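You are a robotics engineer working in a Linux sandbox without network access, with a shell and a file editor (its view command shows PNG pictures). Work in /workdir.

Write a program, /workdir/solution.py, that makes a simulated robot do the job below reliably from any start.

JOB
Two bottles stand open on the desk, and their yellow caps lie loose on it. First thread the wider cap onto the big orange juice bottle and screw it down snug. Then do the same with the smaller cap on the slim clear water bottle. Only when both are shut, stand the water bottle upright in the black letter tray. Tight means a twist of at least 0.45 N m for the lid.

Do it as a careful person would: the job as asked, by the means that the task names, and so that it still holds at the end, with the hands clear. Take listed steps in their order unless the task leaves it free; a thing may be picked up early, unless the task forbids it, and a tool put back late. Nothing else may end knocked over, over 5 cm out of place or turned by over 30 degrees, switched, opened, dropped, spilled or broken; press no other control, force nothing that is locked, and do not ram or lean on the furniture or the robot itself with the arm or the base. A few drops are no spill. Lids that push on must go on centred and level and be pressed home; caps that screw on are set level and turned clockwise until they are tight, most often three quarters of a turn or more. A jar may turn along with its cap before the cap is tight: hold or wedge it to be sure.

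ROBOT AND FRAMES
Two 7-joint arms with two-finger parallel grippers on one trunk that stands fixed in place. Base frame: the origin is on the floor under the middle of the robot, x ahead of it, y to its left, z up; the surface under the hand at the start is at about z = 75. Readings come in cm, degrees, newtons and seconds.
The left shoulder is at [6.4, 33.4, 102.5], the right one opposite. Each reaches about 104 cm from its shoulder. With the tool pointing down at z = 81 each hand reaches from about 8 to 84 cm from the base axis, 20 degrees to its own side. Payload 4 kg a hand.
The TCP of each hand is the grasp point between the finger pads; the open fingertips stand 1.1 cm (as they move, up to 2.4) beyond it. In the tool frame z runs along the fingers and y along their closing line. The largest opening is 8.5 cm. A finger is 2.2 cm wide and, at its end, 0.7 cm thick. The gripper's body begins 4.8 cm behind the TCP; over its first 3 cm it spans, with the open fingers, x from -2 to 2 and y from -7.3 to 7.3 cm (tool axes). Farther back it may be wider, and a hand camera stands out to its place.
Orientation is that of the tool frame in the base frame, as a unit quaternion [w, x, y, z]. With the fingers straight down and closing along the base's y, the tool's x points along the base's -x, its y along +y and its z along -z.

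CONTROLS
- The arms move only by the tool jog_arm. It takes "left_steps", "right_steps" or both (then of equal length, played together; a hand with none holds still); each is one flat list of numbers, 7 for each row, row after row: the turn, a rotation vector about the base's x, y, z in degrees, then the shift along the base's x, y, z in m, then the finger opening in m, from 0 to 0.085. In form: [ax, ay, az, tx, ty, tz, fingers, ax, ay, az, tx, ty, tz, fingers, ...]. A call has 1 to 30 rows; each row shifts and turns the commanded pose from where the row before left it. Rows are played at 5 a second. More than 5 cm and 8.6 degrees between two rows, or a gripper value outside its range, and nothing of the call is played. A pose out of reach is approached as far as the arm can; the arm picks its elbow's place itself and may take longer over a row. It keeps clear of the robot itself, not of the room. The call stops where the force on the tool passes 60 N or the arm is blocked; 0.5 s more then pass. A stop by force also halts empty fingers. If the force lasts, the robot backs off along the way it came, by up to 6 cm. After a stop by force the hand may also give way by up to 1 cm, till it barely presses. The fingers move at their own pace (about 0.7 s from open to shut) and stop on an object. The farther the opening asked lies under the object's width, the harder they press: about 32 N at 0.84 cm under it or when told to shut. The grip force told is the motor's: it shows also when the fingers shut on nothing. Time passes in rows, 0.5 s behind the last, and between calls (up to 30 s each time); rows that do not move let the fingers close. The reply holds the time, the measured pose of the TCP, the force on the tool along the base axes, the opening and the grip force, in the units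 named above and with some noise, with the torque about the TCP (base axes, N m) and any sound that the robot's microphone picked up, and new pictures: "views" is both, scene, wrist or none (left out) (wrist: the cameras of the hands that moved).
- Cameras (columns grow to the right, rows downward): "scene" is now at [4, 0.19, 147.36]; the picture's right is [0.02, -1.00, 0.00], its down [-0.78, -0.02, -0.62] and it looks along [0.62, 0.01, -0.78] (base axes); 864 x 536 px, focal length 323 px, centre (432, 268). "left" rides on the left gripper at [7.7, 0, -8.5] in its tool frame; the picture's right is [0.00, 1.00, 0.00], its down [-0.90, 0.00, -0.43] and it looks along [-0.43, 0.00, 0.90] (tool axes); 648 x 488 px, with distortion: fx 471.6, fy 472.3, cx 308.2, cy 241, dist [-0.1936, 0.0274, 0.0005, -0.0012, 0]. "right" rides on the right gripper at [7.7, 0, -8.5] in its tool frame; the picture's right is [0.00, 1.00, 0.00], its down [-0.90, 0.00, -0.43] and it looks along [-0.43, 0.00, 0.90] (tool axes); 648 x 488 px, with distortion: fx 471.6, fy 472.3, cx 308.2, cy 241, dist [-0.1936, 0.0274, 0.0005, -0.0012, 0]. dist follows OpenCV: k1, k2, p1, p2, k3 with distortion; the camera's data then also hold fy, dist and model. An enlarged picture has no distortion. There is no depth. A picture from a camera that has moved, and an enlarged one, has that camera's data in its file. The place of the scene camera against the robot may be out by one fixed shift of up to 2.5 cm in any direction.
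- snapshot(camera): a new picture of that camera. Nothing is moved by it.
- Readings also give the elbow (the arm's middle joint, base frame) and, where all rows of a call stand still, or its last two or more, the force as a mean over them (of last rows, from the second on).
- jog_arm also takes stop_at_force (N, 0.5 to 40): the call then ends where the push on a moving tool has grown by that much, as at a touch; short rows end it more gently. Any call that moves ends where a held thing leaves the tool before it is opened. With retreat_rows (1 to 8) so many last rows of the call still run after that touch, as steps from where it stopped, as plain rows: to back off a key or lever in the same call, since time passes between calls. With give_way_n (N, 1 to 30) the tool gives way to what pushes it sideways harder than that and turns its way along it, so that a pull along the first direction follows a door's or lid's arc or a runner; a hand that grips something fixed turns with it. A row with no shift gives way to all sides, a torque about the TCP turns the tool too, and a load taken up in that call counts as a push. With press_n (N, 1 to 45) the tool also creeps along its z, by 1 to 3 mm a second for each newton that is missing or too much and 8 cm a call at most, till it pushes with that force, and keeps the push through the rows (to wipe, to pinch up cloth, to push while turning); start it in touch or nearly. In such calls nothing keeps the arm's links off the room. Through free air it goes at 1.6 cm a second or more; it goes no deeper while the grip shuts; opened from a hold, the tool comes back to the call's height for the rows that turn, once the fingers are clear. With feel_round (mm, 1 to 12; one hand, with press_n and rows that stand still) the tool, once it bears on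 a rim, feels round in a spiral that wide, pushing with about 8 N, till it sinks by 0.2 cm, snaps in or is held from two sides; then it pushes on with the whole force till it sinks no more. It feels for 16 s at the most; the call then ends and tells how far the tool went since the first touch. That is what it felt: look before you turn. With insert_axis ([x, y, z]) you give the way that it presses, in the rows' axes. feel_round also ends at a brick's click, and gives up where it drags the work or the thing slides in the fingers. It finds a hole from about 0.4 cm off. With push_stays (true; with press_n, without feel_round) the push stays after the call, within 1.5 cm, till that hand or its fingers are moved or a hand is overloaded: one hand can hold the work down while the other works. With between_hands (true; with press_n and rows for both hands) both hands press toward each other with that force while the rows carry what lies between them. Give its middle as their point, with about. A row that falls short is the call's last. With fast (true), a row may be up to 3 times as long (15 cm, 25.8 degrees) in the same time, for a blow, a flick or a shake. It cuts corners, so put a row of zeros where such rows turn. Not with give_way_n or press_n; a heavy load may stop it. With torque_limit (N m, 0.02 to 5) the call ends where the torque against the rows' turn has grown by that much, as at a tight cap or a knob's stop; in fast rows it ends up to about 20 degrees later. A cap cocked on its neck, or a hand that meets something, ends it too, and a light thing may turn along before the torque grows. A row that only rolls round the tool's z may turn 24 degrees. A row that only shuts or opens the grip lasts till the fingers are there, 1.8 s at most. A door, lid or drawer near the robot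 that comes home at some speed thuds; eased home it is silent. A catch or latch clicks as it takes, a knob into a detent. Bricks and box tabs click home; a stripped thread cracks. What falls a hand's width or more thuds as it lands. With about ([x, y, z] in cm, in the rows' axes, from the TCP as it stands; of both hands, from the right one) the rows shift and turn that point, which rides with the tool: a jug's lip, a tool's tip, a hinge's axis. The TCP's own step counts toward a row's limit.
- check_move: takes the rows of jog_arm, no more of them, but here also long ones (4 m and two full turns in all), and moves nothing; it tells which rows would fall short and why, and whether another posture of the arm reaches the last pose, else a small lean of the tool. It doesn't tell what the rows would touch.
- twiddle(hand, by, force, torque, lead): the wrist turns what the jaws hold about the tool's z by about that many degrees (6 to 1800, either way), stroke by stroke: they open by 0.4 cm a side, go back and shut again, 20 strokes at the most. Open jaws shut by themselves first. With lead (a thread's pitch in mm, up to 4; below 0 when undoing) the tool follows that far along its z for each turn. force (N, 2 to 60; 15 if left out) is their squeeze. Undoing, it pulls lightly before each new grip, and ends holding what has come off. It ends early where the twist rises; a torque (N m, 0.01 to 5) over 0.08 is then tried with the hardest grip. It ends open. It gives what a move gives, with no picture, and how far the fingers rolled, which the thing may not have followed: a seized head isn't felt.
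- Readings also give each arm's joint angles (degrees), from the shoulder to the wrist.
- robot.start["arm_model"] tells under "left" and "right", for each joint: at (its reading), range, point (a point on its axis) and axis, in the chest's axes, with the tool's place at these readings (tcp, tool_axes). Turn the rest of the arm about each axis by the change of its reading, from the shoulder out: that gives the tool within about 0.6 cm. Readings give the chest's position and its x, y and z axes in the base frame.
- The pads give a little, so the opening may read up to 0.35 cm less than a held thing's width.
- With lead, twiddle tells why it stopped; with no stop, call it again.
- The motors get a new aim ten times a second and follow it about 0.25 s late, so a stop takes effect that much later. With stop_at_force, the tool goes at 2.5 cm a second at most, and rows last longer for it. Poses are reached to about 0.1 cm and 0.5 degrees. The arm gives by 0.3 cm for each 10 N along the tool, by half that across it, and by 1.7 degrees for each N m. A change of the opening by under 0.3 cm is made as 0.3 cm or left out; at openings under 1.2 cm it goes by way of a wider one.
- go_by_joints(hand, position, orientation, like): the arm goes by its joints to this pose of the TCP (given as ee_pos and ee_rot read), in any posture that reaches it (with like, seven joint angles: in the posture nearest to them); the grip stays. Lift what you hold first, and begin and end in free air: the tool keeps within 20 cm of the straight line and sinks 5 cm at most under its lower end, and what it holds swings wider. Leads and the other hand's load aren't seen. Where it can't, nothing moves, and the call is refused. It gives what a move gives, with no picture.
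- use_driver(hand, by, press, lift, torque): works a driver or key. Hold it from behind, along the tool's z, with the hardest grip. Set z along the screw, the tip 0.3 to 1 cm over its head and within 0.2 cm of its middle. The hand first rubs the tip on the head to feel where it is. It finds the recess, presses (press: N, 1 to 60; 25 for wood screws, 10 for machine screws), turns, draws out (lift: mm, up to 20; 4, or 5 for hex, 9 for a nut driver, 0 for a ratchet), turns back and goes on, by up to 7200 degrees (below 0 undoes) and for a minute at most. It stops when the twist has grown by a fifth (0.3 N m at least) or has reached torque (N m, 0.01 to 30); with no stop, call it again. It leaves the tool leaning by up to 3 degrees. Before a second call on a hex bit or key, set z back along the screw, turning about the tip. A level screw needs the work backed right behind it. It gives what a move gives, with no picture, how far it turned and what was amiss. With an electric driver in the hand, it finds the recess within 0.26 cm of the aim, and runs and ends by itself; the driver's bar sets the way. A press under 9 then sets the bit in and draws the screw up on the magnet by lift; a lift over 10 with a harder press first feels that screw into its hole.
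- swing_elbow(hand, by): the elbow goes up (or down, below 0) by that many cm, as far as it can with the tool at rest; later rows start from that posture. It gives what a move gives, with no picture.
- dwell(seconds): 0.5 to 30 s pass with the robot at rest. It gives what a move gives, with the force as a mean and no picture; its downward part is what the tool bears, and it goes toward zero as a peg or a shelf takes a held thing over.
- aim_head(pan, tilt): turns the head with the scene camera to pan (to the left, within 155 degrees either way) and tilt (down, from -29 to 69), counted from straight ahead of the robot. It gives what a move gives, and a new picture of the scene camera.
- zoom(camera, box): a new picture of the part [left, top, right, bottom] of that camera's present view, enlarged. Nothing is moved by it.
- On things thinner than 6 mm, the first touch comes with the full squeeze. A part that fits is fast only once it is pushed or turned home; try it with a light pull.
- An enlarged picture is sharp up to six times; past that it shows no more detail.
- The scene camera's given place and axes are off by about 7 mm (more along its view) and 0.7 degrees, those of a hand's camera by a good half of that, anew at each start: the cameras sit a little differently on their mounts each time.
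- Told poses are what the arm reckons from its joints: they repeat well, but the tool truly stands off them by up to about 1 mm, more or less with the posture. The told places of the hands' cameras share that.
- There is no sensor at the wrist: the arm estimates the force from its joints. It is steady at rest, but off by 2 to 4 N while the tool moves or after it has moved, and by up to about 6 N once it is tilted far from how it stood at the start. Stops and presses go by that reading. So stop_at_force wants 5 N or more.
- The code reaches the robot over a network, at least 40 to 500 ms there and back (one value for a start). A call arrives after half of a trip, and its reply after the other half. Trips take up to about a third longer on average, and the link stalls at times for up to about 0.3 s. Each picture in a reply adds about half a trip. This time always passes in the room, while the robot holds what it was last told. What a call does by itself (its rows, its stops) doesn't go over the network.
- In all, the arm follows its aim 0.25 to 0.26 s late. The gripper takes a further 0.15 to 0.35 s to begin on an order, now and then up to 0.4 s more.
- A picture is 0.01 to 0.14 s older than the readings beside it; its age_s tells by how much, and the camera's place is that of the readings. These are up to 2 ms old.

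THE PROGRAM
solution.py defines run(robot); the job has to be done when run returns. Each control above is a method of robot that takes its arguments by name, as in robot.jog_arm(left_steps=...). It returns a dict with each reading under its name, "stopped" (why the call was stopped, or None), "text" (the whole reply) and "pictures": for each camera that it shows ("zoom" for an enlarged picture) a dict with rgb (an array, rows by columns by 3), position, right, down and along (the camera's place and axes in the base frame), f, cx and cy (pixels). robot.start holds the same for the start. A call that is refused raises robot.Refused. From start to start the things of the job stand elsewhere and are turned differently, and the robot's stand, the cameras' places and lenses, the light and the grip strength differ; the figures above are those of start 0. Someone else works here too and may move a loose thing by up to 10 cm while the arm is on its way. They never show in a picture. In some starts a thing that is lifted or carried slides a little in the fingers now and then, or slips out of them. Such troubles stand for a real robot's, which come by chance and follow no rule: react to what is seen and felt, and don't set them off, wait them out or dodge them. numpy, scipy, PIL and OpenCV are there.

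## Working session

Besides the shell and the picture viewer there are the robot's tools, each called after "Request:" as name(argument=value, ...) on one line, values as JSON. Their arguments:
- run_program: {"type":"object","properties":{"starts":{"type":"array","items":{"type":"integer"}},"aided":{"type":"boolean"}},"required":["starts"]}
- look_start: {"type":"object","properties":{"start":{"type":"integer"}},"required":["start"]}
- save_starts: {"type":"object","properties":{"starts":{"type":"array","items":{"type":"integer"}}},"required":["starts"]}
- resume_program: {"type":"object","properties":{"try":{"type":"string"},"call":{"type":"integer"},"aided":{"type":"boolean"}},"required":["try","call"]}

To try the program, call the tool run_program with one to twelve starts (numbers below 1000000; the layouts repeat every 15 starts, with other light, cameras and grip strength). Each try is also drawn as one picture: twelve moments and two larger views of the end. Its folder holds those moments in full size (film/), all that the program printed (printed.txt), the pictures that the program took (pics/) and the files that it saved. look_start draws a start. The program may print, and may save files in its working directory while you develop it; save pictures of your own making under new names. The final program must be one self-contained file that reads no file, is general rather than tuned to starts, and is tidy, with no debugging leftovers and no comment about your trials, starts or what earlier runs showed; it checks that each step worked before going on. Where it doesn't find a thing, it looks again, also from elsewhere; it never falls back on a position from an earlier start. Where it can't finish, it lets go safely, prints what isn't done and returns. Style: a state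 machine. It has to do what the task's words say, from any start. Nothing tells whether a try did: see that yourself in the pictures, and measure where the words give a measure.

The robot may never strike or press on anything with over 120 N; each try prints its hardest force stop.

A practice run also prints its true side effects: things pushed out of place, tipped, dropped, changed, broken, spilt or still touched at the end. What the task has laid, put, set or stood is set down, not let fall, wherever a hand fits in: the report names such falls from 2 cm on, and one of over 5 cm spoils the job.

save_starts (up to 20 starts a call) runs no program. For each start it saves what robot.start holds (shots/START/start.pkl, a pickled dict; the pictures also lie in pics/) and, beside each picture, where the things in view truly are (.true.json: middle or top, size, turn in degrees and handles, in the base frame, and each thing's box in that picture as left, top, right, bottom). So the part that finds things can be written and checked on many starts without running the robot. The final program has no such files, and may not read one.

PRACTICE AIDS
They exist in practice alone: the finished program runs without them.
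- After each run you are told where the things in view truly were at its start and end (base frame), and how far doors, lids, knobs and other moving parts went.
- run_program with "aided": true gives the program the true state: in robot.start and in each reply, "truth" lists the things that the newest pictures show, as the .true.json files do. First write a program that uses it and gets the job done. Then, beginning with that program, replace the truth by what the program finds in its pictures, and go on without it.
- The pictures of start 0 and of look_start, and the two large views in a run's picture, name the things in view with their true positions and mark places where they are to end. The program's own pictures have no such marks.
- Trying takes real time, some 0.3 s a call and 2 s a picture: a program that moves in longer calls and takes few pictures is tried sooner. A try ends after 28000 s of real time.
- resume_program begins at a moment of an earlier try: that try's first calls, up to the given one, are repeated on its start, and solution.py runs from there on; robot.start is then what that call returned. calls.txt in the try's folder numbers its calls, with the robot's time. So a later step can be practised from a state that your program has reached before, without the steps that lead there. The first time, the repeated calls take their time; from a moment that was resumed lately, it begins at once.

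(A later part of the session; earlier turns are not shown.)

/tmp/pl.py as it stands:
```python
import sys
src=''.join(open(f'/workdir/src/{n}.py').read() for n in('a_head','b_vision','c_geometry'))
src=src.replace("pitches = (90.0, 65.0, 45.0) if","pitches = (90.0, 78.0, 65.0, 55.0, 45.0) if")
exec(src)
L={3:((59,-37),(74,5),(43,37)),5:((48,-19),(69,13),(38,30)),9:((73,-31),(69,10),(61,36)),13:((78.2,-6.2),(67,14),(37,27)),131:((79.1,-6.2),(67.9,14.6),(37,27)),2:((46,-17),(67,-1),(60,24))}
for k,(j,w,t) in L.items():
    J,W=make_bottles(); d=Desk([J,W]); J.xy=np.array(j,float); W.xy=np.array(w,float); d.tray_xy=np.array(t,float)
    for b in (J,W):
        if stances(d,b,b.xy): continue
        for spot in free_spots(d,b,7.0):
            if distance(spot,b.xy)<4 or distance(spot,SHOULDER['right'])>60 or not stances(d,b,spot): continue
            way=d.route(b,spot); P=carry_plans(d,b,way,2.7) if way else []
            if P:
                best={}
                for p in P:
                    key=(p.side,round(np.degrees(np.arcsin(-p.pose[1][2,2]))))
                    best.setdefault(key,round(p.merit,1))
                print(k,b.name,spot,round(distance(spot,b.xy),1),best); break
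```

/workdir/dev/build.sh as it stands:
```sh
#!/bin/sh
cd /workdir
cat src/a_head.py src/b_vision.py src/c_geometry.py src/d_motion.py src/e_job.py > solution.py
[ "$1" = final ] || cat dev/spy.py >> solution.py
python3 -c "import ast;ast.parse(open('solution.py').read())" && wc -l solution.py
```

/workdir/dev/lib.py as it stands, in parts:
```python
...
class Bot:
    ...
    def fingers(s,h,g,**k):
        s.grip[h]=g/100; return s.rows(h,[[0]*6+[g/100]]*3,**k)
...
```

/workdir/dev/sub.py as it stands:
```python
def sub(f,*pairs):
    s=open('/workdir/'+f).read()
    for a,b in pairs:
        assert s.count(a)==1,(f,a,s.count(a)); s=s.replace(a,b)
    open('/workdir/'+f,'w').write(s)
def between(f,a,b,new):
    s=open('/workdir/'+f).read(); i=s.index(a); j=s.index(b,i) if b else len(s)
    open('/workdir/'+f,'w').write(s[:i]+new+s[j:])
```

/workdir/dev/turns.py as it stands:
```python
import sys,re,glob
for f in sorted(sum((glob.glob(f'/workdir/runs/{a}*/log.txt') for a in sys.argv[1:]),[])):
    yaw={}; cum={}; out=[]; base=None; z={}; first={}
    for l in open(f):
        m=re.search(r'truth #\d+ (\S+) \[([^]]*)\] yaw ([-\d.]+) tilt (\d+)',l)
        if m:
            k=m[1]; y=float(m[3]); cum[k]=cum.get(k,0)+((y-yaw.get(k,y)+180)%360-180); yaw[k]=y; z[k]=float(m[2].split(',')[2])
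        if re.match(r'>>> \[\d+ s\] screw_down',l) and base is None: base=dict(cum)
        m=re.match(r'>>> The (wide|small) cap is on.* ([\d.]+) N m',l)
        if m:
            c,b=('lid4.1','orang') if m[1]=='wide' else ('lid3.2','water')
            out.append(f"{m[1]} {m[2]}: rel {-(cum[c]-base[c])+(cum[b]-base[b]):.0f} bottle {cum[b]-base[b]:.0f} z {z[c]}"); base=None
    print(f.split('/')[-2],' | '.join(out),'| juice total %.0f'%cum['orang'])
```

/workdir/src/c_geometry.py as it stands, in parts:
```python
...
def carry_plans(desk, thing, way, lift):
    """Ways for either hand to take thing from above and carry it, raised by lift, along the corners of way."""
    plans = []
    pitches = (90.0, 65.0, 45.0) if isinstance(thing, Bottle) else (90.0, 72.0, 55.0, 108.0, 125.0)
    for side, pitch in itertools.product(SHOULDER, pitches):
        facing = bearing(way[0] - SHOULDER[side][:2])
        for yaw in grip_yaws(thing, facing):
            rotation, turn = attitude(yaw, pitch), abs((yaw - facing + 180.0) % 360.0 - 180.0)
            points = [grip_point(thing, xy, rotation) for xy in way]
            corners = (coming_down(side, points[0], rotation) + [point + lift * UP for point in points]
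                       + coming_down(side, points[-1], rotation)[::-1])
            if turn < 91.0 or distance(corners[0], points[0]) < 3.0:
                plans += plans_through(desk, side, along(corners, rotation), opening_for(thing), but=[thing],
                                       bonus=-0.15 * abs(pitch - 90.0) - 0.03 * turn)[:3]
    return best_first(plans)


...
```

```bash
cd /workdir && python3 - <<'E'
import sys; sys.path.insert(0,'dev')
from sub import sub
sub('src/c_geometry.py',
('''    """Ways for either hand to take thing from above and carry it, raised by lift, along the corners of way."""
    plans = []
    pitches = (90.0, 65.0, 45.0) if isinstance(thing, Bottle) else (90.0, 72.0, 55.0, 108.0, 125.0)
''','''    """Ways for either hand to take thing from above and carry it, raised by lift, along the corners of way.

    A bottle is taken as steeply as the arm's reach allows, so that it hangs straight below the fingers.
    """
    plans = []
    pitches, slant_cost = (((90.0, 78.0, 66.0, 55.0, 45.0), 0.8) if isinstance(thing, Bottle)
                           else ((90.0, 72.0, 55.0, 108.0, 125.0), 0.15))
'''),
("bonus=-0.15 * abs(pitch - 90.0) - 0.03 * turn","bonus=-slant_cost * abs(pitch - 90.0) - 0.03 * turn"))
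E
sed -i 's/^src=src.replace.*//' /tmp/pl.py; time python3 /tmp/pl.py | sed 's/np.float64//g'; dev/build.sh
```

```text
3 water bottle [57. -3.] 18.8 {('left', 66): (25.9), ('left', 55): (16.4), ('right', 55): (15.2), ('right', 66): (12.6), ('left', 45): (6.2), ('right', 45): (5.7)}
5 water bottle [54.  0.] 19.8 {('left', 78): (36.2), ('left', 66): (25.9), ('left', 55): (16.3), ('right', 55): (15.5), ('right', 66): (12.0), ('left', 45): (7.6), ('right', 45): (4.5)}
9 juice bottle [ 66. -33.] 7.3 {('right', 78): (37.0), ('right', 66): (26.7), ('right', 55): (15.9), ('right', 45): (7.0)}
9 water bottle [54.  3.] 16.6 {('left', 78): (36.1), ('left', 66): (25.8), ('right', 66): (20.2), ('left', 55): (16.3), ('right', 55): (15.4), ('left', 45): (7.7), ('right', 45): (5.7)}
13 juice bottle [ 63. -15.] 17.6 {('right', 66): (17.4), ('right', 55): (14.3), ('left', 55): (9.6), ('left', 45): (7.8), ('right', 45): (4.7)}
13 water bottle [57. -3.] 19.7 {('left', 90): (40.6), ('left', 78): (35.4), ('left', 66): (25.8), ('right', 66): (17.2), ('right', 55): (16.7), ('left', 55): (16.2), ('right', 45): (7.5), ('left', 45): (7.4)}
131 juice bottle [ 63. -15.] 18.3 {('right', 55): (14.4), ('right', 66): (13.1), ('left', 55): (7.9), ('left', 45): (7.8), ('right', 45): (4.8)}
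131 water bottle [57. -3.] 20.7 {('left', 90): (37.9), ('left', 78): (35.4), ('left', 66): (25.8), ('right', 55): (16.7), ('left', 55): (16.3), ('right', 66): (11.6), ('right', 45): (7.8), ('left', 45): (7.4)}
2 water bottle [60. -9.] 10.6 {('right', 78): (34.0), ('left', 78): (30.9), ('right', 66): (26.2), ('left', 66): (25.7), ('right', 55): (16.1), ('left', 55): (15.9), ('left', 45): (7.5), ('right', 45): (7.5)}
1422 solution.py
real	0m4.381s
user	0m4.347s
sys	0m0.127s
```

Request:
run_program(starts=[73,48,62,78,208,213,215,219,212,216,224,223], aided=true)

```text
start 73: the program ran to its end; ended at 652 s after 286 calls; force stops 0; side effects: none; picture: runs/040_start73/film.png
truly, at the start (base frame, cm): orange juice bottle middle [78.2, -6.3, 85.4], turned 135.0 degrees; water bottle middle [67.1, 14.3, 85.6], turned 12.0 degrees; letter tray top [37.3, 27.3, 75.4], turned -7.0 degrees; lid middle [37.0, -29.0, 75.7], turned 90.0 degrees; lid middle [35.0, -5.0, 75.6], turned 90.0 degrees; letter tray middle [37.3, 27.3, 78.2], turned -7.0 degrees
truly, at the end (base frame, cm): orange juice bottle middle [79.1, -6.4, 85.4], turned 127.0 degrees; water bottle middle [39.7, 29.0, 86.0], turned 13.0 degrees; letter tray top [37.3, 27.3, 75.4], turned -7.0 degrees; lid middle [39.7, 29.0, 96.4], turned 49.0 degrees
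[0 s] survey
[29 s] choose [79.1 -6.2] [68.  14.6] [ 37.8 -29.1] [35.6 -4.7]
[29 s] bring_near
[60 s] choose [ 63. -15.] [68.  14.6] [ 37.8 -29.1] [35.6 -4.7]
[60 s] steady
[110 s] fetch_cap
[144 s] seat_cap
[165 s] screw_down
[177 s] tighten
The wide cap is on the juice bottle, tightened with 0.58 N m.
[201 s] let_go
[224 s] choose [ 62.2 -15.3] [68.  14.6] [35.6 -4.7]
[224 s] bring_near
bring_near: stopped in row 6 (left hand): the held thing left the tool; the commanded pose is now the measured one
[254 s] recover
[261 s] survey
[282 s] choose [ 62.9 -15.1] [68.  14.6] [35.6 -4.7]
[282 s] bring_near
[322 s] choose [ 62.9 -15.1] [51. -3.] [35.6 -4.7]
[322 s] steady
[380 s] fetch_cap
[414 s] seat_cap
[436 s] screw_down
[464 s] tighten
The small cap is on the water bottle, tightened with 0.63 N m.
[510 s] let_go
[530 s] choose [ 62.9 -15.1] [50.9 -3.4]
[530 s] put_back
[577 s] choose [79.1 -6.2] [50.9 -3.4]
[577 s] stow
[623 s] survey
[647 s] choose [79.9 -6.3] [39.9 29.3]
[647 s] finish
Both bottles are shut, and the water bottle stands in the tray.

start 48: the program ran to its end; ended at 499 s after 253 calls; force stops 0; side effects: none; picture: runs/040_start48/film.png
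truly, at the start (base frame, cm): orange juice bottle middle [59.1, -36.9, 85.4], turned 178.0 degrees; water bottle middle [73.8, 5.0, 85.6], turned -173.0 degrees; letter tray top [43.2, 36.9, 75.4], turned -35.0 degrees; lid middle [42.0, -24.0, 75.7], turned 90.0 degrees; lid middle [40.0, 0.0, 75.6], turned 90.0 degrees
truly, at the end (base frame, cm): orange juice bottle middle [59.2, -36.9, 85.4], turned 179.0 degrees; water bottle middle [44.0, 39.0, 86.0], turned 178.0 degrees; letter tray top [43.2, 36.9, 75.4], turned -35.0 degrees; lid middle [44.0, 39.0, 96.4], turned -138.0 degrees; lid middle [59.2, -36.9, 95.4], turned -110.0 degrees
[0 s] survey
[29 s] choose [ 58.7 -36.8] [73.5  5. ] [ 41.5 -23.9] [39.7 -0.1]
[29 s] steady
[76 s] fetch_cap
[105 s] seat_cap
[116 s] screw_down
[123 s] tighten
[177 s] screw_down
[183 s] tighten
The wide cap is on the juice bottle, tightened with 0.85 N m.
[200 s] let_go
[219 s] choose [ 59.2 -37.1] [73.5  5. ] [39.7 -0.1]
[219 s] bring_near
[260 s] choose [ 59.2 -37.1] [57. -3.] [39.7 -0.1]
[260 s] steady
[316 s] fetch_cap
[348 s] seat_cap
[359 s] screw_down
[372 s] tighten
The small cap is on the water bottle, tightened with 0.78 N m.
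[398 s] let_go
[417 s] choose [ 59.2 -37.1] [56.8 -3.1]
[417 s] stow
[473 s] survey
[494 s] choose [ 58.8 -36.7] [44.1 38.7]
[494 s] finish
Both bottles are shut, and the water bottle stands in the tray.

start 62: the program ran to its end; ended at 503 s after 240 calls; force stops 0; side effects: none; picture: runs/040_start62/film.png
truly, at the start (base frame, cm): orange juice bottle middle [46.5, -17.1, 85.4], turned -67.0 degrees; water bottle middle [67.1, -0.6, 85.6], turned 97.0 degrees; letter tray top [59.9, 24.0, 75.4], turned -115.0 degrees; lid middle [40.0, -5.0, 75.6], turned 90.0 degrees; letter tray middle [59.9, 24.0, 78.2], turned -115.0 degrees; lid middle [42.0, -29.0, 75.7], turned 90.0 degrees
truly, at the end (base frame, cm): orange juice bottle middle [46.4, -17.0, 85.4], turned -69.0 degrees; water bottle middle [61.9, 24.2, 86.0], turned 89.0 degrees; letter tray top [59.9, 24.0, 75.4], turned -115.0 degrees
[0 s] survey
[22 s] choose [ 46.  -17.4] [66.7 -1. ] [ 41.4 -29.1] [39.5 -5.4]
[22 s] steady
[71 s] fetch_cap
[100 s] seat_cap
[120 s] screw_down
[153 s] tighten
The wide cap is on the juice bottle, tightened with 0.71 N m.
[171 s] let_go
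[190 s] choose [ 46.4 -17. ] [66.7 -1. ] [39.5 -5.4]
[190 s] bring_near
[227 s] choose [ 46.4 -17. ] [57. -3.] [39.5 -5.4]
[227 s] steady
[267 s] let_go
[279 s] choose [ 46.4 -17. ] [57.1 -2.6] [39.5 -5.4]
[279 s] steady
[328 s] fetch_cap
[357 s] seat_cap
[367 s] screw_down
[380 s] tighten
The small cap is on the water bottle, tightened with 0.72 N m.
[405 s] let_go
[425 s] choose [ 46.4 -17. ] [57.2 -2.7]
[425 s] stow
[476 s] survey
[498 s] choose [ 45.8 -17.3] [62.2 23.9]
[498 s] finish
Both bottles are shut, and the water bottle stands in the tray.

start 78: the program ran to its end; ended at 468 s after 226 calls; force stops 0; side effects: none; picture: runs/040_start78/film.png
truly, at the start (base frame, cm): orange juice bottle middle [59.1, -36.9, 85.4], turned 178.0 degrees; water bottle middle [73.8, 5.0, 85.6], turned -173.0 degrees; letter tray top [43.2, 36.9, 75.4], turned -35.0 degrees; lid middle [42.0, -24.0, 75.7], turned 90.0 degrees
truly, at the end (base frame, cm): orange juice bottle middle [59.0, -37.0, 85.4], turned 179.0 degrees; water bottle middle [46.1, 37.8, 86.0], turned 172.0 degrees; letter tray top [43.2, 36.9, 75.4], turned -35.0 degrees; lid middle [46.1, 37.8, 96.4], turned 100.0 degrees; lid middle [59.0, -37.0, 95.4], turned -114.0 degrees
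[0 s] survey
[24 s] choose [ 59.5 -37. ] [74.2  5.2] [ 42.4 -23.8] [40.1  0.4]
[24 s] steady
[70 s] fetch_cap
[99 s] seat_cap
[114 s] screw_down
[142 s] tighten
The wide cap is on the juice bottle, tightened with 0.80 N m.
[158 s] let_go
[179 s] choose [ 59.  -37.3] [74.2  5.2] [40.1  0.4]
[179 s] bring_near
[220 s] choose [ 59.  -37.3] [57. -3.] [40.1  0.4]
[220 s] steady
[274 s] fetch_cap
[305 s] seat_cap
SLIDE 0.41
[330 s] screw_down
[341 s] tighten
The small cap is on the water bottle, tightened with 0.71 N m.
[369 s] let_go
[388 s] choose [ 59.  -37.3] [57.2 -3.5]
[388 s] stow
[442 s] survey
[463 s] choose [ 59.3 -37. ] [45.7 37.8]
[463 s] finish
Both bottles are shut, and the water bottle stands in the tray.

start 208: the program ran to its end; ended at 611 s after 248 calls; force stops 0; side effects: none; picture: runs/040_start208/film.png
truly, at the start (base frame, cm): orange juice bottle middle [78.2, -6.3, 85.4], turned 135.0 degrees; water bottle middle [67.1, 14.3, 85.6], turned 12.0 degrees; letter tray top [37.3, 27.3, 75.4], turned -7.0 degrees; lid middle [37.0, -29.0, 75.7], turned 90.0 degrees; lid middle [35.0, -5.0, 75.6], turned 90.0 degrees; letter tray middle [37.3, 27.3, 78.2], turned -7.0 degrees
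truly, at the end (base frame, cm): orange juice bottle middle [78.4, -6.1, 85.4], turned 131.0 degrees; water bottle middle [38.3, 30.9, 86.0], turned -7.0 degrees; letter tray top [37.3, 27.3, 75.4], turned -7.0 degrees; lid middle [38.3, 30.9, 96.4], turned -88.0 degrees
[0 s] survey
[30 s] choose [78.1 -5.7] [67.  14.8] [ 37.1 -28.2] [34.8 -4.4]
[30 s] bring_near
[65 s] choose [ 63. -15.] [67.  14.8] [ 37.1 -28.2] [34.8 -4.4]
[65 s] steady
[118 s] fetch_cap
[154 s] seat_cap
[171 s] screw_down
[186 s] tighten
The wide cap is on the juice bottle, tightened with 0.71 N m.
[208 s] let_go
[232 s] choose [ 63.1 -15.2] [67.  14.8] [34.8 -4.4]
[232 s] bring_near
[278 s] choose [ 63.1 -15.2] [54.  0.] [34.8 -4.4]
[278 s] steady
[340 s] fetch_cap
[373 s] seat_cap
[395 s] screw_down
[410 s] tighten
The small cap is on the water bottle, tightened with 0.68 N m.
[465 s] let_go
[487 s] choose [ 63.1 -15.2] [54.4 -0.2]
[487 s] put_back
[534 s] choose [78.1 -5.7] [54.4 -0.2]
[534 s] stow
[586 s] survey
[608 s] choose [78.2 -5.5] [38.3 31.2]
[608 s] finish
Both bottles are shut, and the water bottle stands in the tray.

start 213: the program ran to its end; ended at 469 s after 210 calls; force stops 0; side effects: none; picture: runs/040_start213/film.png
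truly, at the start (base frame, cm): orange juice bottle middle [59.1, -36.9, 85.4], turned 178.0 degrees; water bottle middle [73.8, 5.0, 85.6], turned -173.0 degrees; letter tray top [43.2, 36.9, 75.4], turned -35.0 degrees; lid middle [42.0, -24.0, 75.7], turned 90.0 degrees; lid middle [40.0, 0.0, 75.6], turned 90.0 degrees
truly, at the end (base frame, cm): orange juice bottle middle [59.4, -37.1, 85.4], turned 178.0 degrees; water bottle middle [45.0, 39.8, 86.0], turned 177.0 degrees; letter tray top [43.2, 36.9, 75.4], turned -35.0 degrees; lid middle [45.0, 39.8, 96.4], turned -145.0 degrees; lid middle [59.4, -37.1, 95.4], turned -108.0 degrees
[0 s] survey
[26 s] choose [ 59.2 -36.7] [73.9  5.2] [ 42.2 -23.7] [40.1  0.3]
[26 s] steady
[74 s] fetch_cap
[103 s] seat_cap
[116 s] screw_down
[128 s] tighten
The wide cap is on the juice bottle, tightened with 0.64 N m.
[155 s] let_go
[176 s] choose [ 59.4 -37.1] [73.9  5.2] [40.1  0.3]
[176 s] bring_near
[218 s] choose [ 59.4 -37.1] [57. -3.] [40.1  0.3]
[218 s] steady
[278 s] fetch_cap
[306 s] seat_cap
[321 s] screw_down
[334 s] tighten
The small cap is on the water bottle, tightened with 0.61 N m.
[366 s] let_go
[386 s] choose [ 59.4 -37.1] [57.2 -2.9]
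[386 s] stow
[441 s] survey
[463 s] choose [ 59.4 -36.8] [45.1 39.8]
[463 s] finish
Both bottles are shut, and the water bottle stands in the tray.

start 215: the program ran to its end; ended at 531 s after 227 calls; force stops 0; side effects: none; picture: runs/040_start215/film.png
truly, at the start (base frame, cm): orange juice bottle middle [47.5, -18.6, 85.4], turned -78.0 degrees; water bottle middle [68.8, 12.8, 85.6], turned 172.0 degrees; letter tray top [38.0, 30.3, 75.4], turned -131.0 degrees; lid middle [37.0, -29.0, 75.7], turned 90.0 degrees; lid middle [35.0, -5.0, 75.6], turned 90.0 degrees; letter tray middle [38.0, 30.3, 78.2], turned -131.0 degrees
truly, at the end (base frame, cm): orange juice bottle middle [47.7, -18.7, 85.4], turned -90.0 degrees; water bottle middle [40.8, 29.2, 86.0], turned 162.0 degrees; letter tray top [38.0, 30.3, 75.4], turned -132.0 degrees; lid middle [40.8, 29.2, 96.4], turned -81.0 degrees
[0 s] survey
[26 s] choose [ 47.  -18.7] [68.2 12.5] [ 36.5 -28.9] [34.4 -5.3]
[26 s] steady
[80 s] fetch_cap
[115 s] seat_cap
[148 s] screw_down
[179 s] tighten
The wide cap is on the juice bottle, tightened with 0.69 N m.
[200 s] let_go
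[223 s] choose [ 47.6 -18.8] [68.2 12.5] [34.4 -5.3]
[223 s] bring_near
[263 s] choose [ 47.6 -18.8] [54.  0.] [34.4 -5.3]
[263 s] steady
[319 s] fetch_cap
[350 s] seat_cap
SLIDE 0.16
[381 s] screw_down
[393 s] tighten
The small cap is on the water bottle, tightened with 0.78 N m.
[425 s] let_go
[446 s] choose [ 47.6 -18.8] [53.9  0.6]
[446 s] stow
[502 s] survey
[526 s] choose [ 47.  -18.8] [41.3 28.7]
[526 s] finish
Both bottles are shut, and the water bottle stands in the tray.

start 219: the program ran to its end; ended at 560 s after 254 calls; force stops 0; side effects: none; picture: runs/040_start219/film.png
truly, at the start (base frame, cm): orange juice bottle middle [72.7, -30.8, 85.4], turned 157.0 degrees; water bottle middle [68.7, 9.7, 85.6], turned -116.0 degrees; letter tray top [61.4, 36.3, 75.4], turned 78.0 degrees
truly, at the end (base frame, cm): orange juice bottle middle [72.5, -31.3, 85.4], turned 158.0 degrees; water bottle middle [58.0, 38.1, 86.0], turned -142.0 degrees; letter tray top [61.4, 36.3, 75.4], turned 78.0 degrees; lid middle [58.0, 38.1, 96.4], turned 161.0 degrees
[0 s] survey
[26 s] choose [ 72.2 -31.1] [68.4  9.2] [ 46.5 -29.2] [44.6 -5.4]
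[26 s] bring_near
[59 s] choose [ 66. -33.] [68.4  9.2] [ 46.5 -29.2] [44.6 -5.4]
[59 s] steady
[100 s] fetch_cap
[135 s] seat_cap
[156 s] screw_down
[187 s] tighten
The wide cap is on the juice bottle, tightened with 0.71 N m.
[208 s] let_go
[231 s] choose [ 66.4 -33.2] [68.4  9.2] [44.6 -5.4]
[231 s] bring_near
[274 s] choose [ 66.4 -33.2] [54.  3.] [44.6 -5.4]
[274 s] steady
[333 s] fetch_cap
[364 s] seat_cap
[379 s] screw_down
[392 s] tighten
The small cap is on the water bottle, tightened with 0.66 N m.
[424 s] let_go
[445 s] choose [ 66.4 -33.2] [53.8  2.8]
[445 s] put_back
[484 s] choose [ 72.2 -31.1] [53.8  2.8]
[484 s] stow
[532 s] survey
[554 s] choose [ 72.3 -30.9] [58.3 37.8]
[554 s] finish
Both bottles are shut, and the water bottle stands in the tray.

start 212: the program ran to its end; ended at 612 s after 280 calls; force stops 0; side effects: none; picture: runs/040_start212/film.png
truly, at the start (base frame, cm): orange juice bottle middle [46.5, -17.1, 85.4], turned -67.0 degrees; water bottle middle [67.1, -0.6, 85.6], turned 97.0 degrees; letter tray top [59.9, 24.0, 75.4], turned -115.0 degrees; lid middle [42.0, -29.0, 75.7], turned 90.0 degrees; lid middle [40.0, -5.0, 75.6], turned 90.0 degrees
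truly, at the end (base frame, cm): orange juice bottle middle [46.7, -17.2, 85.4], turned -69.0 degrees; water bottle middle [63.2, 25.0, 86.0], turned 79.0 degrees; letter tray top [59.9, 24.0, 75.4], turned -115.0 degrees
[0 s] survey
[22 s] choose [ 46.8 -17.2] [67.3 -0.7] [ 42.1 -29.1] [40.1 -5. ]
[22 s] steady
[72 s] fetch_cap
[102 s] seat_cap
[118 s] screw_down
[148 s] tighten
The wide cap is on the juice bottle, tightened with 0.61 N m.
[169 s] let_go
[190 s] choose [ 46.6 -17.3] [67.3 -0.7] [40.1 -5. ]
[190 s] bring_near
[230 s] choose [ 46.6 -17.3] [57. -3.] [40.1 -5. ]
[230 s] steady
[273 s] let_go
[285 s] choose [ 46.6 -17.3] [56.6 -3.1] [40.1 -5. ]
[285 s] steady
[330 s] let_go
[342 s] choose [ 46.6 -17.3] [56.6 -3.1] [40.1 -5. ]
[342 s] steady
[394 s] fetch_cap
[423 s] seat_cap
SLIDE 0.16
[451 s] screw_down
[484 s] tighten
The small cap is on the water bottle, tightened with 0.68 N m.
[510 s] let_go
[530 s] choose [ 46.6 -17.3] [56.6 -3.1]
[530 s] stow
[583 s] survey
[607 s] choose [ 46.8 -17.4] [62.9 24.7]
[607 s] finish
Both bottles are shut, and the water bottle stands in the tray.

start 216: the program ran to its end; ended at 623 s after 255 calls; force stops 0; side effects: none; picture: runs/040_start216/film.png
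truly, at the start (base frame, cm): orange juice bottle middle [53.4, -26.3, 85.4], turned -46.0 degrees; water bottle middle [62.6, 6.6, 85.6], turned 127.0 degrees; letter tray top [60.8, 36.4, 75.4], turned -148.0 degrees; lid middle [42.0, -24.0, 75.7], turned 90.0 degrees; lid middle [40.0, 0.0, 75.6], turned 90.0 degrees
truly, at the end (base frame, cm): orange juice bottle middle [53.5, -26.5, 85.4], turned -45.0 degrees; water bottle middle [60.5, 36.5, 86.0], turned 107.0 degrees; letter tray top [60.8, 36.4, 75.4], turned -148.0 degrees; lid middle [60.5, 36.5, 96.4], turned 162.0 degrees; lid middle [53.5, -26.5, 95.4], turned 10.0 degrees
[0 s] survey
[28 s] choose [ 53.8 -26.1] [63.   7.1] [ 42.3 -23.7] [40.   0.4]
[28 s] lay_out_cap
[83 s] choose [ 53.8 -26.1] [63.   7.1] [ 36. -24.] [40.   0.4]
[83 s] steady
[143 s] fetch_cap
[180 s] seat_cap
SLIDE 0.34
[212 s] screw_down
[225 s] tighten
The wide cap is on the juice bottle, tightened with 0.64 N m.
[251 s] let_go
[274 s] choose [ 53.5 -26.7] [63.   7.1] [40.   0.4]
[274 s] bring_near
[318 s] choose [ 53.5 -26.7] [54.  3.] [40.   0.4]
[318 s] steady
[380 s] fetch_cap
[413 s] seat_cap
[428 s] screw_down
[442 s] tighten
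The small cap is on the water bottle, tightened with 0.63 N m.
[509 s] let_go
[532 s] choose [ 53.5 -26.7] [53.2  2.6]
[532 s] stow
[592 s] survey
[617 s] choose [ 53.9 -26.2] [61.3 36. ]
[617 s] finish
Both bottles are shut, and the water bottle stands in the tray.

start 224: the program ran to its end; ended at 471 s after 220 calls; force stops 0; side effects: none; picture: runs/040_start224/film.png
truly, at the start (base frame, cm): orange juice bottle middle [61.2, -29.3, 85.4], turned 130.0 degrees; water bottle middle [60.1, 12.1, 85.6], turned 61.0 degrees; letter tray top [56.0, 34.8, 75.4], turned 100.0 degrees; lid middle [37.0, -29.0, 75.7], turned 90.0 degrees; lid middle [35.0, -5.0, 75.6], turned 90.0 degrees
truly, at the end (base frame, cm): orange juice bottle middle [61.2, -29.3, 85.4], turned 128.0 degrees; water bottle middle [53.7, 35.8, 86.0], turned 45.0 degrees; letter tray top [56.0, 34.8, 75.4], turned 100.0 degrees; lid middle [53.7, 35.8, 96.4], turned -79.0 degrees
[0 s] survey
[26 s] choose [ 62.  -29.1] [60.8 12.7] [ 37.8 -28.8] [35.5 -4.4]
[26 s] steady
[72 s] fetch_cap
[103 s] seat_cap
[121 s] screw_down
[132 s] tighten
The wide cap is on the juice bottle, tightened with 0.71 N m.
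[152 s] let_go
[171 s] choose [ 61.4 -29.6] [60.8 12.7] [35.5 -4.4]
[171 s] bring_near
[212 s] choose [ 61.4 -29.6] [54.  3.] [35.5 -4.4]
[212 s] steady
[268 s] fetch_cap
[297 s] seat_cap
[314 s] screw_down
[326 s] tighten
The small cap is on the water bottle, tightened with 0.70 N m.
[372 s] let_go
[392 s] choose [ 61.4 -29.6] [54.2  2.5]
[392 s] stow
[445 s] survey
[466 s] choose [ 62. -29.] [53.9 36. ]
[466 s] finish
Both bottles are shut, and the water bottle stands in the tray.

start 223: the program ran to its end; ended at 563 s after 268 calls; force stops 0; side effects: none; picture: runs/040_start223/film.png
truly, at the start (base frame, cm): orange juice bottle middle [78.2, -6.3, 85.4], turned 135.0 degrees; water bottle middle [67.1, 14.3, 85.6], turned 12.0 degrees; letter tray top [37.3, 27.3, 75.4], turned -7.0 degrees; lid middle [37.0, -29.0, 75.7], turned 90.0 degrees; letter tray middle [37.3, 27.3, 78.2], turned -7.0 degrees; lid middle [35.0, -5.0, 75.6], turned 90.0 degrees
truly, at the end (base frame, cm): orange juice bottle middle [78.2, -6.2, 85.4], turned 131.0 degrees; water bottle middle [39.2, 31.2, 86.0], turned -12.0 degrees; letter tray top [37.3, 27.3, 75.4], turned -7.0 degrees; lid middle [39.2, 31.2, 96.4], turned -92.0 degrees
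[0 s] survey
[23 s] choose [78.  -6.2] [67.  14.4] [ 36.9 -29. ] [34.6 -4.8]
[23 s] bring_near
[52 s] choose [ 63. -15.] [67.  14.4] [ 36.9 -29. ] [34.6 -4.8]
[52 s] steady
[100 s] fetch_cap
[133 s] seat_cap
[148 s] screw_down
[159 s] tighten
The wide cap is on the juice bottle, tightened with 0.61 N m.
[180 s] let_go
[200 s] choose [ 63.3 -15.2] [67.  14.4] [34.6 -4.8]
[200 s] bring_near
[244 s] choose [ 63.3 -15.2] [54.  0.] [34.6 -4.8]
[244 s] steady
[300 s] fetch_cap
[329 s] seat_cap
[347 s] screw_down
[359 s] tighten
The small cap is on the water bottle, tightened with 0.69 N m.
[437 s] let_go
[456 s] choose [ 63.3 -15.2] [53.8 -0. ]
[456 s] put_back
[494 s] choose [78.  -6.2] [53.8 -0. ]
[494 s] stow
[539 s] survey
[559 s] choose [77.9 -6. ] [39.4 30.9]
[559 s] finish
Both bottles are shut, and the water bottle stands in the tray.
```

```bash
cd /workdir; python3 dev/turns.py 040; python3 dev/holds.py 040; python3 dev/grips.py 040
```

```text
040_start208 wide 0.71: rel 266 bottle -1 z 95.4 | small 0.68: rel 269 bottle -20 z 96.0 | juice total -4
040_start212 wide 0.61: rel 261 bottle 0 z 95.4 | small 0.68: rel 272 bottle -17 z 96.0 | juice total -2
040_start213 wide 0.64: rel 265 bottle 0 z 95.4 | small 0.61: rel 274 bottle -9 z 96.0 | juice total 1
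040_start215 wide 0.69: rel 264 bottle -2 z 95.4 | small 0.78: rel 270 bottle -10 z 96.0 | juice total -10
040_start216 wide 0.64: rel 264 bottle 0 z 95.4 | small 0.63: rel 271 bottle -20 z 96.0 | juice total 0
040_start219 wide 0.71: rel 267 bottle -1 z 95.4 | small 0.66: rel 266 bottle -27 z 96.0 | juice total 1
040_start223 wide 0.61: rel 261 bottle -3 z 95.4 | small 0.69: rel 271 bottle -26 z 96.0 | juice total -4
040_start224 wide 0.71: rel 259 bottle -1 z 95.4 | small 0.70: rel 268 bottle -17 z 96.0 | juice total -2
040_start48 wide 0.85: rel 264 bottle 0 z 95.4 | small 0.78: rel 270 bottle -4 z 96.0 | juice total 1
040_start62 wide 0.71: rel 266 bottle -3 z 95.4 | small 0.72: rel 270 bottle -6 z 96.0 | juice total -2
040_start73 wide 0.58: rel 263 bottle -4 z 95.4 | small 0.63: rel 269 bottle 0 z 96.0 | juice total -8
040_start78 wide 0.80: rel 263 bottle 0 z 95.4 | small 0.71: rel 268 bottle -16 z 96.0 | juice total 0
040_start208 [96] #131 -0.01/15 #132 -0.00/39 fetch_cap seat_cap screw_down [97] tighten [95] 0.23@93.0 [91] 0.32@93.0 0.11@93.0 [85] [80] [76] let_go [77]
040_start212 [1] #126 0.26/8 #127 0.43/14 let_go
040_start212 [168] #151 0.17/10 #152 0.17/20 let_go
040_start212 [25] #175 0.09/10 #176 0.12/32 fetch_cap seat_cap [25] screw_down [19] 0.21@93.0 tighten [13] [8] let_go [7]
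040_start213 [78] #120 0.04/13 #121 0.05/29 fetch_cap seat_cap screw_down tighten [75] [69] let_go [67]
040_start215 [77] #129 -0.02/17 #130 0.02/34 fetch_cap seat_cap [77] screw_down tighten [71] [67] let_go [67]
040_start216 [31] #145 0.00/14 #146 0.04/28 [30] fetch_cap seat_cap screw_down tighten [24] 0.14@92.9 [18] [14] [10] let_go [11]
040_start219 [148] #144 0.01/10 #145 0.06/33 fetch_cap seat_cap screw_down [147] 0.14@93.0 [140] tighten [136] [131] [127] [121] let_go [122]
040_start223 [96] #130 -0.02/17 #131 -0.02/29 fetch_cap seat_cap screw_down tighten 0.34@92.9 0.04@93.0 [91] 0.16@92.9 0.03@93.0 [86] [82] 0.12@93.0 [78] [74] [70] let_go [70]
040_start224 [144] #117 -0.01/14 #118 -0.01/28 [144] fetch_cap seat_cap screw_down 0.08@93.0 [140] tighten [136] [131] [127] let_go [129]
040_start48 [76] #158 -0.01/10 #159 -0.01/27 fetch_cap seat_cap screw_down tighten 0.07@92.9 [72] let_go [71]
040_start62 [2] #128 0.14/7 #129 0.38/14 let_go
040_start62 [169] #152 0.14/7 #153 0.14/24 fetch_cap seat_cap screw_down tighten [163] let_go [161]
040_start73 [95] #161 0.01/12 #162 0.00/29 fetch_cap seat_cap [97] screw_down tighten let_go [99]
040_start78 [79] #127 0.05/11 #128 0.05/28 fetch_cap seat_cap screw_down tighten [74] [69] [63] let_go [64]
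040_start208 orang right pitch 66 ahead 0.71 side -0.43 z 96.23 rel 144 tilt 0 3.48/40 -> 3.48 [-0.6, -0.8, -2.9] 
040_start208 water left pitch 90 ahead 0.15 side -0.14 z 96.64 rel 179 tilt 0 2.64/40 -> 2.64 [-1.0, -0.8, -3.5] 
040_start212 water right pitch 78 ahead -0.04 side 0.04 z 96.87 rel 99 tilt 0 2.61/34 -> 2.61 [-0.4, 1.3, -5.6] 
040_start213 water left pitch 66 ahead 0.63 side 0.04 z 96.86 rel 0 tilt 0 2.6/36 -> 2.6 [0.4, 0.1, -2.2] 
040_start215 water left pitch 78 ahead -0.40 side 0.07 z 96.92 rel 70 tilt 0 2.6/44 -> 2.6 [0.5, 0.1, -5.3] 
040_start216 water left pitch 90 ahead -0.81 side -0.08 z 96.81 rel 121 tilt 0 2.65/29 -> 2.65 [-0.4, -1.5, -7.4] 
040_start219 orang right pitch 78 ahead 0.72 side -0.02 z 96.13 rel 126 tilt 0 3.52/34 -> 3.52 [0.0, -1.2, -4.0] 
040_start219 water left pitch 78 ahead -0.03 side 0.15 z 96.99 rel 55 tilt 0 2.6/34 -> 2.6 [0.5, 0.4, -4.5] 
040_start223 orang right pitch 66 ahead 0.89 side -0.11 z 96.26 rel 144 tilt 0 3.48/29 -> 3.48 [-1.0, 0.5, -2.6] 
040_start223 water left pitch 90 ahead -0.21 side 0.04 z 96.7 rel 179 tilt 0 2.64/29 -> 2.64 [0.3, -1.2, -5.8] 
040_start224 water left pitch 89 ahead -0.14 side -0.20 z 96.72 rel 51 tilt 0 2.6/29 -> 2.6 [1.5, -0.8, -5.2] 
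040_start48 water left pitch 66 ahead 0.42 side 0.09 z 96.89 rel 180 tilt 0 2.65/27 -> 2.65 [0.7, -0.9, -4.0] 
040_start62 water right pitch 78 ahead 0.60 side 0.39 z 96.88 rel 99 tilt 0 2.59/25 -> 2.59 [-0.3, 0.8, -5.1] 
040_start73 orang right pitch 55 ahead -0.02 side -0.32 z 96.21 rel 144 tilt 0 3.48/30 -> 3.48 [2.0, 1.5, -4.7] 
040_start73 water left pitch 89 ahead -0.19 side -0.11 z 96.68 rel 179 tilt 0 2.64/31 -> 0.0 [-1.3, 1.1, -1.3] OUT
040_start73 water left pitch 89 ahead -0.21 side -0.10 z 96.71 rel 178 tilt 0 2.64/30 -> 2.64 [-0.9, 3.4, -4.4] 
040_start78 water left pitch 66 ahead 0.93 side -0.07 z 97.07 rel 179 tilt 0 2.6/36 -> 2.6 [0.2, 0.6, -6.6] 
```

```bash
cd /workdir && cat dev/holds.py; python3 dev/holds.py 037; grep -h -E "^#(126|127|151|152|175|176) " runs/040_start212/log.txt | cut -c1-140; grep -h -E "^#(128|129|152|153) " runs/040_start62/log.txt | cut -c1-140
```

```text
import sys,glob,re
import numpy as np
src=''.join(open(f'/workdir/src/{n}.py').read() for n in('a_head','b_vision','c_geometry'))
exec(src)
for f in sorted(sum((glob.glob(f'/workdir/runs/{a}*/log.txt') for a in sys.argv[1:]),[])):
    L=open(f).read().split('\n')
    wy=None; on=False
    for i,l in enumerate(L):
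        m=re.match(r'\s+truth #\d+ water (\[.*?\]) yaw (\S+) tilt (\S+)',l)
        if m:
            wy=float(m.group(2))
            if on: seq.append('[%.0f]'%((wy-y)%180))
        m=re.match(r'#(\d+) jog_arm \{\} t=\S+ left n=3 p=\[(.*?)\] g=(\S+)/(\S+) .* q=(\[.*?\])',l)
        if m:
            p=[float(x) for x in m.group(2).split(',')]
            g=float(m.group(3)); F=float(m.group(4))
            if 92.3<p[2]<93.5 and g<4.25 and F>3:
                if not on:
                    R=skeleton('left',np.array(eval(m.group(5)),float))[2][0]
                    y=bearing(R[:,2]); on=True; seq=['[%.0f]'%((wy-y)%180 if wy is not None else -1)]
                last=4.0+(92.7-p[2])*0.62-g
                seq.append(f'#{m.group(1)} {last:.2f}/{F:.0f}')
                continue
        if on:
            m=re.search(r'\(l \[(.*?)\] (\S+) ',l) or re.search(r' left n=\d+ p=\[(.*?)\] g=(\S+)/',l)
            if m:
                g=float(m.group(2)); z=float(m.group(1).split(',')[2]); d=4.0+(92.7-z)*0.62-g
                if 'crack' in l: seq.append('CRACK')
                if g>4.35: on=False; print(f.split('/')[3],*seq)
                elif abs(d-last)>0.08: seq.append(f'{d:.2f}@{z:.1f}'); last=d
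            if l.startswith('>>> [') : seq.append(l.split()[-1])
037_start47 [0] #132 0.17/14 #133 0.37/17 let_go
037_start47 [169] #156 0.09/17 #157 0.09/33 fetch_cap seat_cap screw_down tighten [165] [160] [157] let_go [160]
037_start61 [115] #100 0.04/18 #101 0.04/35 fetch_cap seat_cap screw_down tighten screw_down tighten [111] 0.13@93.0 [106] [100] let_go
037_start65 [76] #127 0.06/12 #128 0.06/38 fetch_cap seat_cap screw_down tighten [72] [68] [63] let_go [65]
037_start69 [148] #142 -0.11/17 #143 -0.11/34 fetch_cap seat_cap screw_down tighten -0.02@92.9 [142] [138] [133] 0.06@92.9 let_go [132]
037_start71 [80] #224 0.10/16 #225 0.11/33 fetch_cap seat_cap screw_down [79] tighten [72] [67] [61] let_go
037_start72 [120] #114 -0.04/15 #115 -0.05/32 fetch_cap seat_cap screw_down tighten [120] [116] 0.05@93.0 [110] [106] [100] let_go [99]
037_start74 [144] #128 -0.02/9 #129 -0.02/25 fetch_cap seat_cap screw_down [140] tighten 0.06@93.0 [136] [132] let_go
037_start77 [1] #122 0.18/9 #123 0.48/16 let_go
037_start77 [169] #146 0.19/8 #147 0.19/24 let_go
037_start77 [25] #170 0.14/12 #171 0.14/33 fetch_cap [25] seat_cap screw_down [20] tighten 0.22@92.9 [15] [10] [5] 0.55@92.8 [179] 0.40@92.8 0.26@92.8 [174] [169] [163] let_go [163]
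037_start79 [160] #187 0.02/12 #188 0.02/25 fetch_cap seat_cap screw_down tighten [158] let_go
037_start85 [38] #126 -0.03/12 #127 -0.03/32 fetch_cap seat_cap screw_down [37] tighten [33] [28] [24] 0.07@92.9 [19] let_go [20]
037_start92 [1] #113 0.17/9 #114 0.34/17 let_go
037_start92 [169] #137 0.12/11 #138 0.12/39 [169] fetch_cap seat_cap screw_down tighten [164] [159] let_go [159]
#126 jog_arm {} t=271.2 left n=3 p=[56.56, -3.08, 92.88] g=3.63/7.6 F=[2.6, 2.0, 2.8] Tz=-0.61 q=[2, 54, -8, 100, -94, 68, -26] (r [56.5, -2
#127 jog_arm {} t=272.6 left n=3 p=[56.57, -3.12, 92.89] g=3.45/14.4 F=[2.1, 2.4, 1.9] Tz=-0.63 q=[2, 54, -8, 100, -94, 68, -26] (r [56.5, -
#151 jog_arm {} t=328.3 left n=3 p=[56.63, -3.06, 93.03] g=3.63/9.5 F=[3.2, 1.4, 0.6] Tz=-0.68 q=[5, 51, -7, 112, -113, 66, -14] (r [56.43, 
#152 jog_arm {} t=329.8 left n=3 p=[56.64, -3.06, 93.03] g=3.63/19.6 F=[3.3, 1.5, 0.4] Tz=-0.68 q=[5, 51, -7, 112, -113, 66, -14] (r [56.43,
#175 jog_arm {} t=385.7 left n=3 p=[56.59, -3.03, 93.0] g=3.72/10.2 F=[1.5, 2.0, 0.3] Tz=-0.49 q=[-14, 74, -47, 69, -35, 66, -62] (r [56.46,
#176 jog_arm {} t=387.2 left n=3 p=[56.59, -3.03, 93.0] g=3.69/32.5 F=[1.8, 1.9, 0.2] Tz=-0.48 q=[-14, 74, -47, 69, -35, 66, -62] (r [56.47,
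#128 jog_arm {} t=265.0 left n=3 p=[57.09, -2.56, 93.0] g=3.67/6.9 F=[-3.1, 0.3, 0.9] Tz=0.7 q=[2, 54, -7, 99, -92, 69, -28] (r [57.68, -2.5
#129 jog_arm {} t=267.1 left n=3 p=[57.1, -2.54, 92.99] g=3.44/14.3 F=[-3.1, 0.3, 0.6] Tz=0.69 q=[2, 54, -7, 99, -92, 69, -28] (r [57.68, -2
#152 jog_arm {} t=319.7 left n=3 p=[57.11, -2.6, 93.0] g=3.67/7.1 F=[-3.7, 0.0, 2.1] Tz=0.92 q=[4, 51, -7, 111, -111, 66, -15] (r [57.63, -2
#153 jog_arm {} t=321.4 left n=3 p=[57.1, -2.6, 93.0] g=3.67/23.7 F=[-4.0, 0.4, 1.8] Tz=0.91 q=[4, 51, -7, 111, -111, 66, -15] (r [57.63, -2
```

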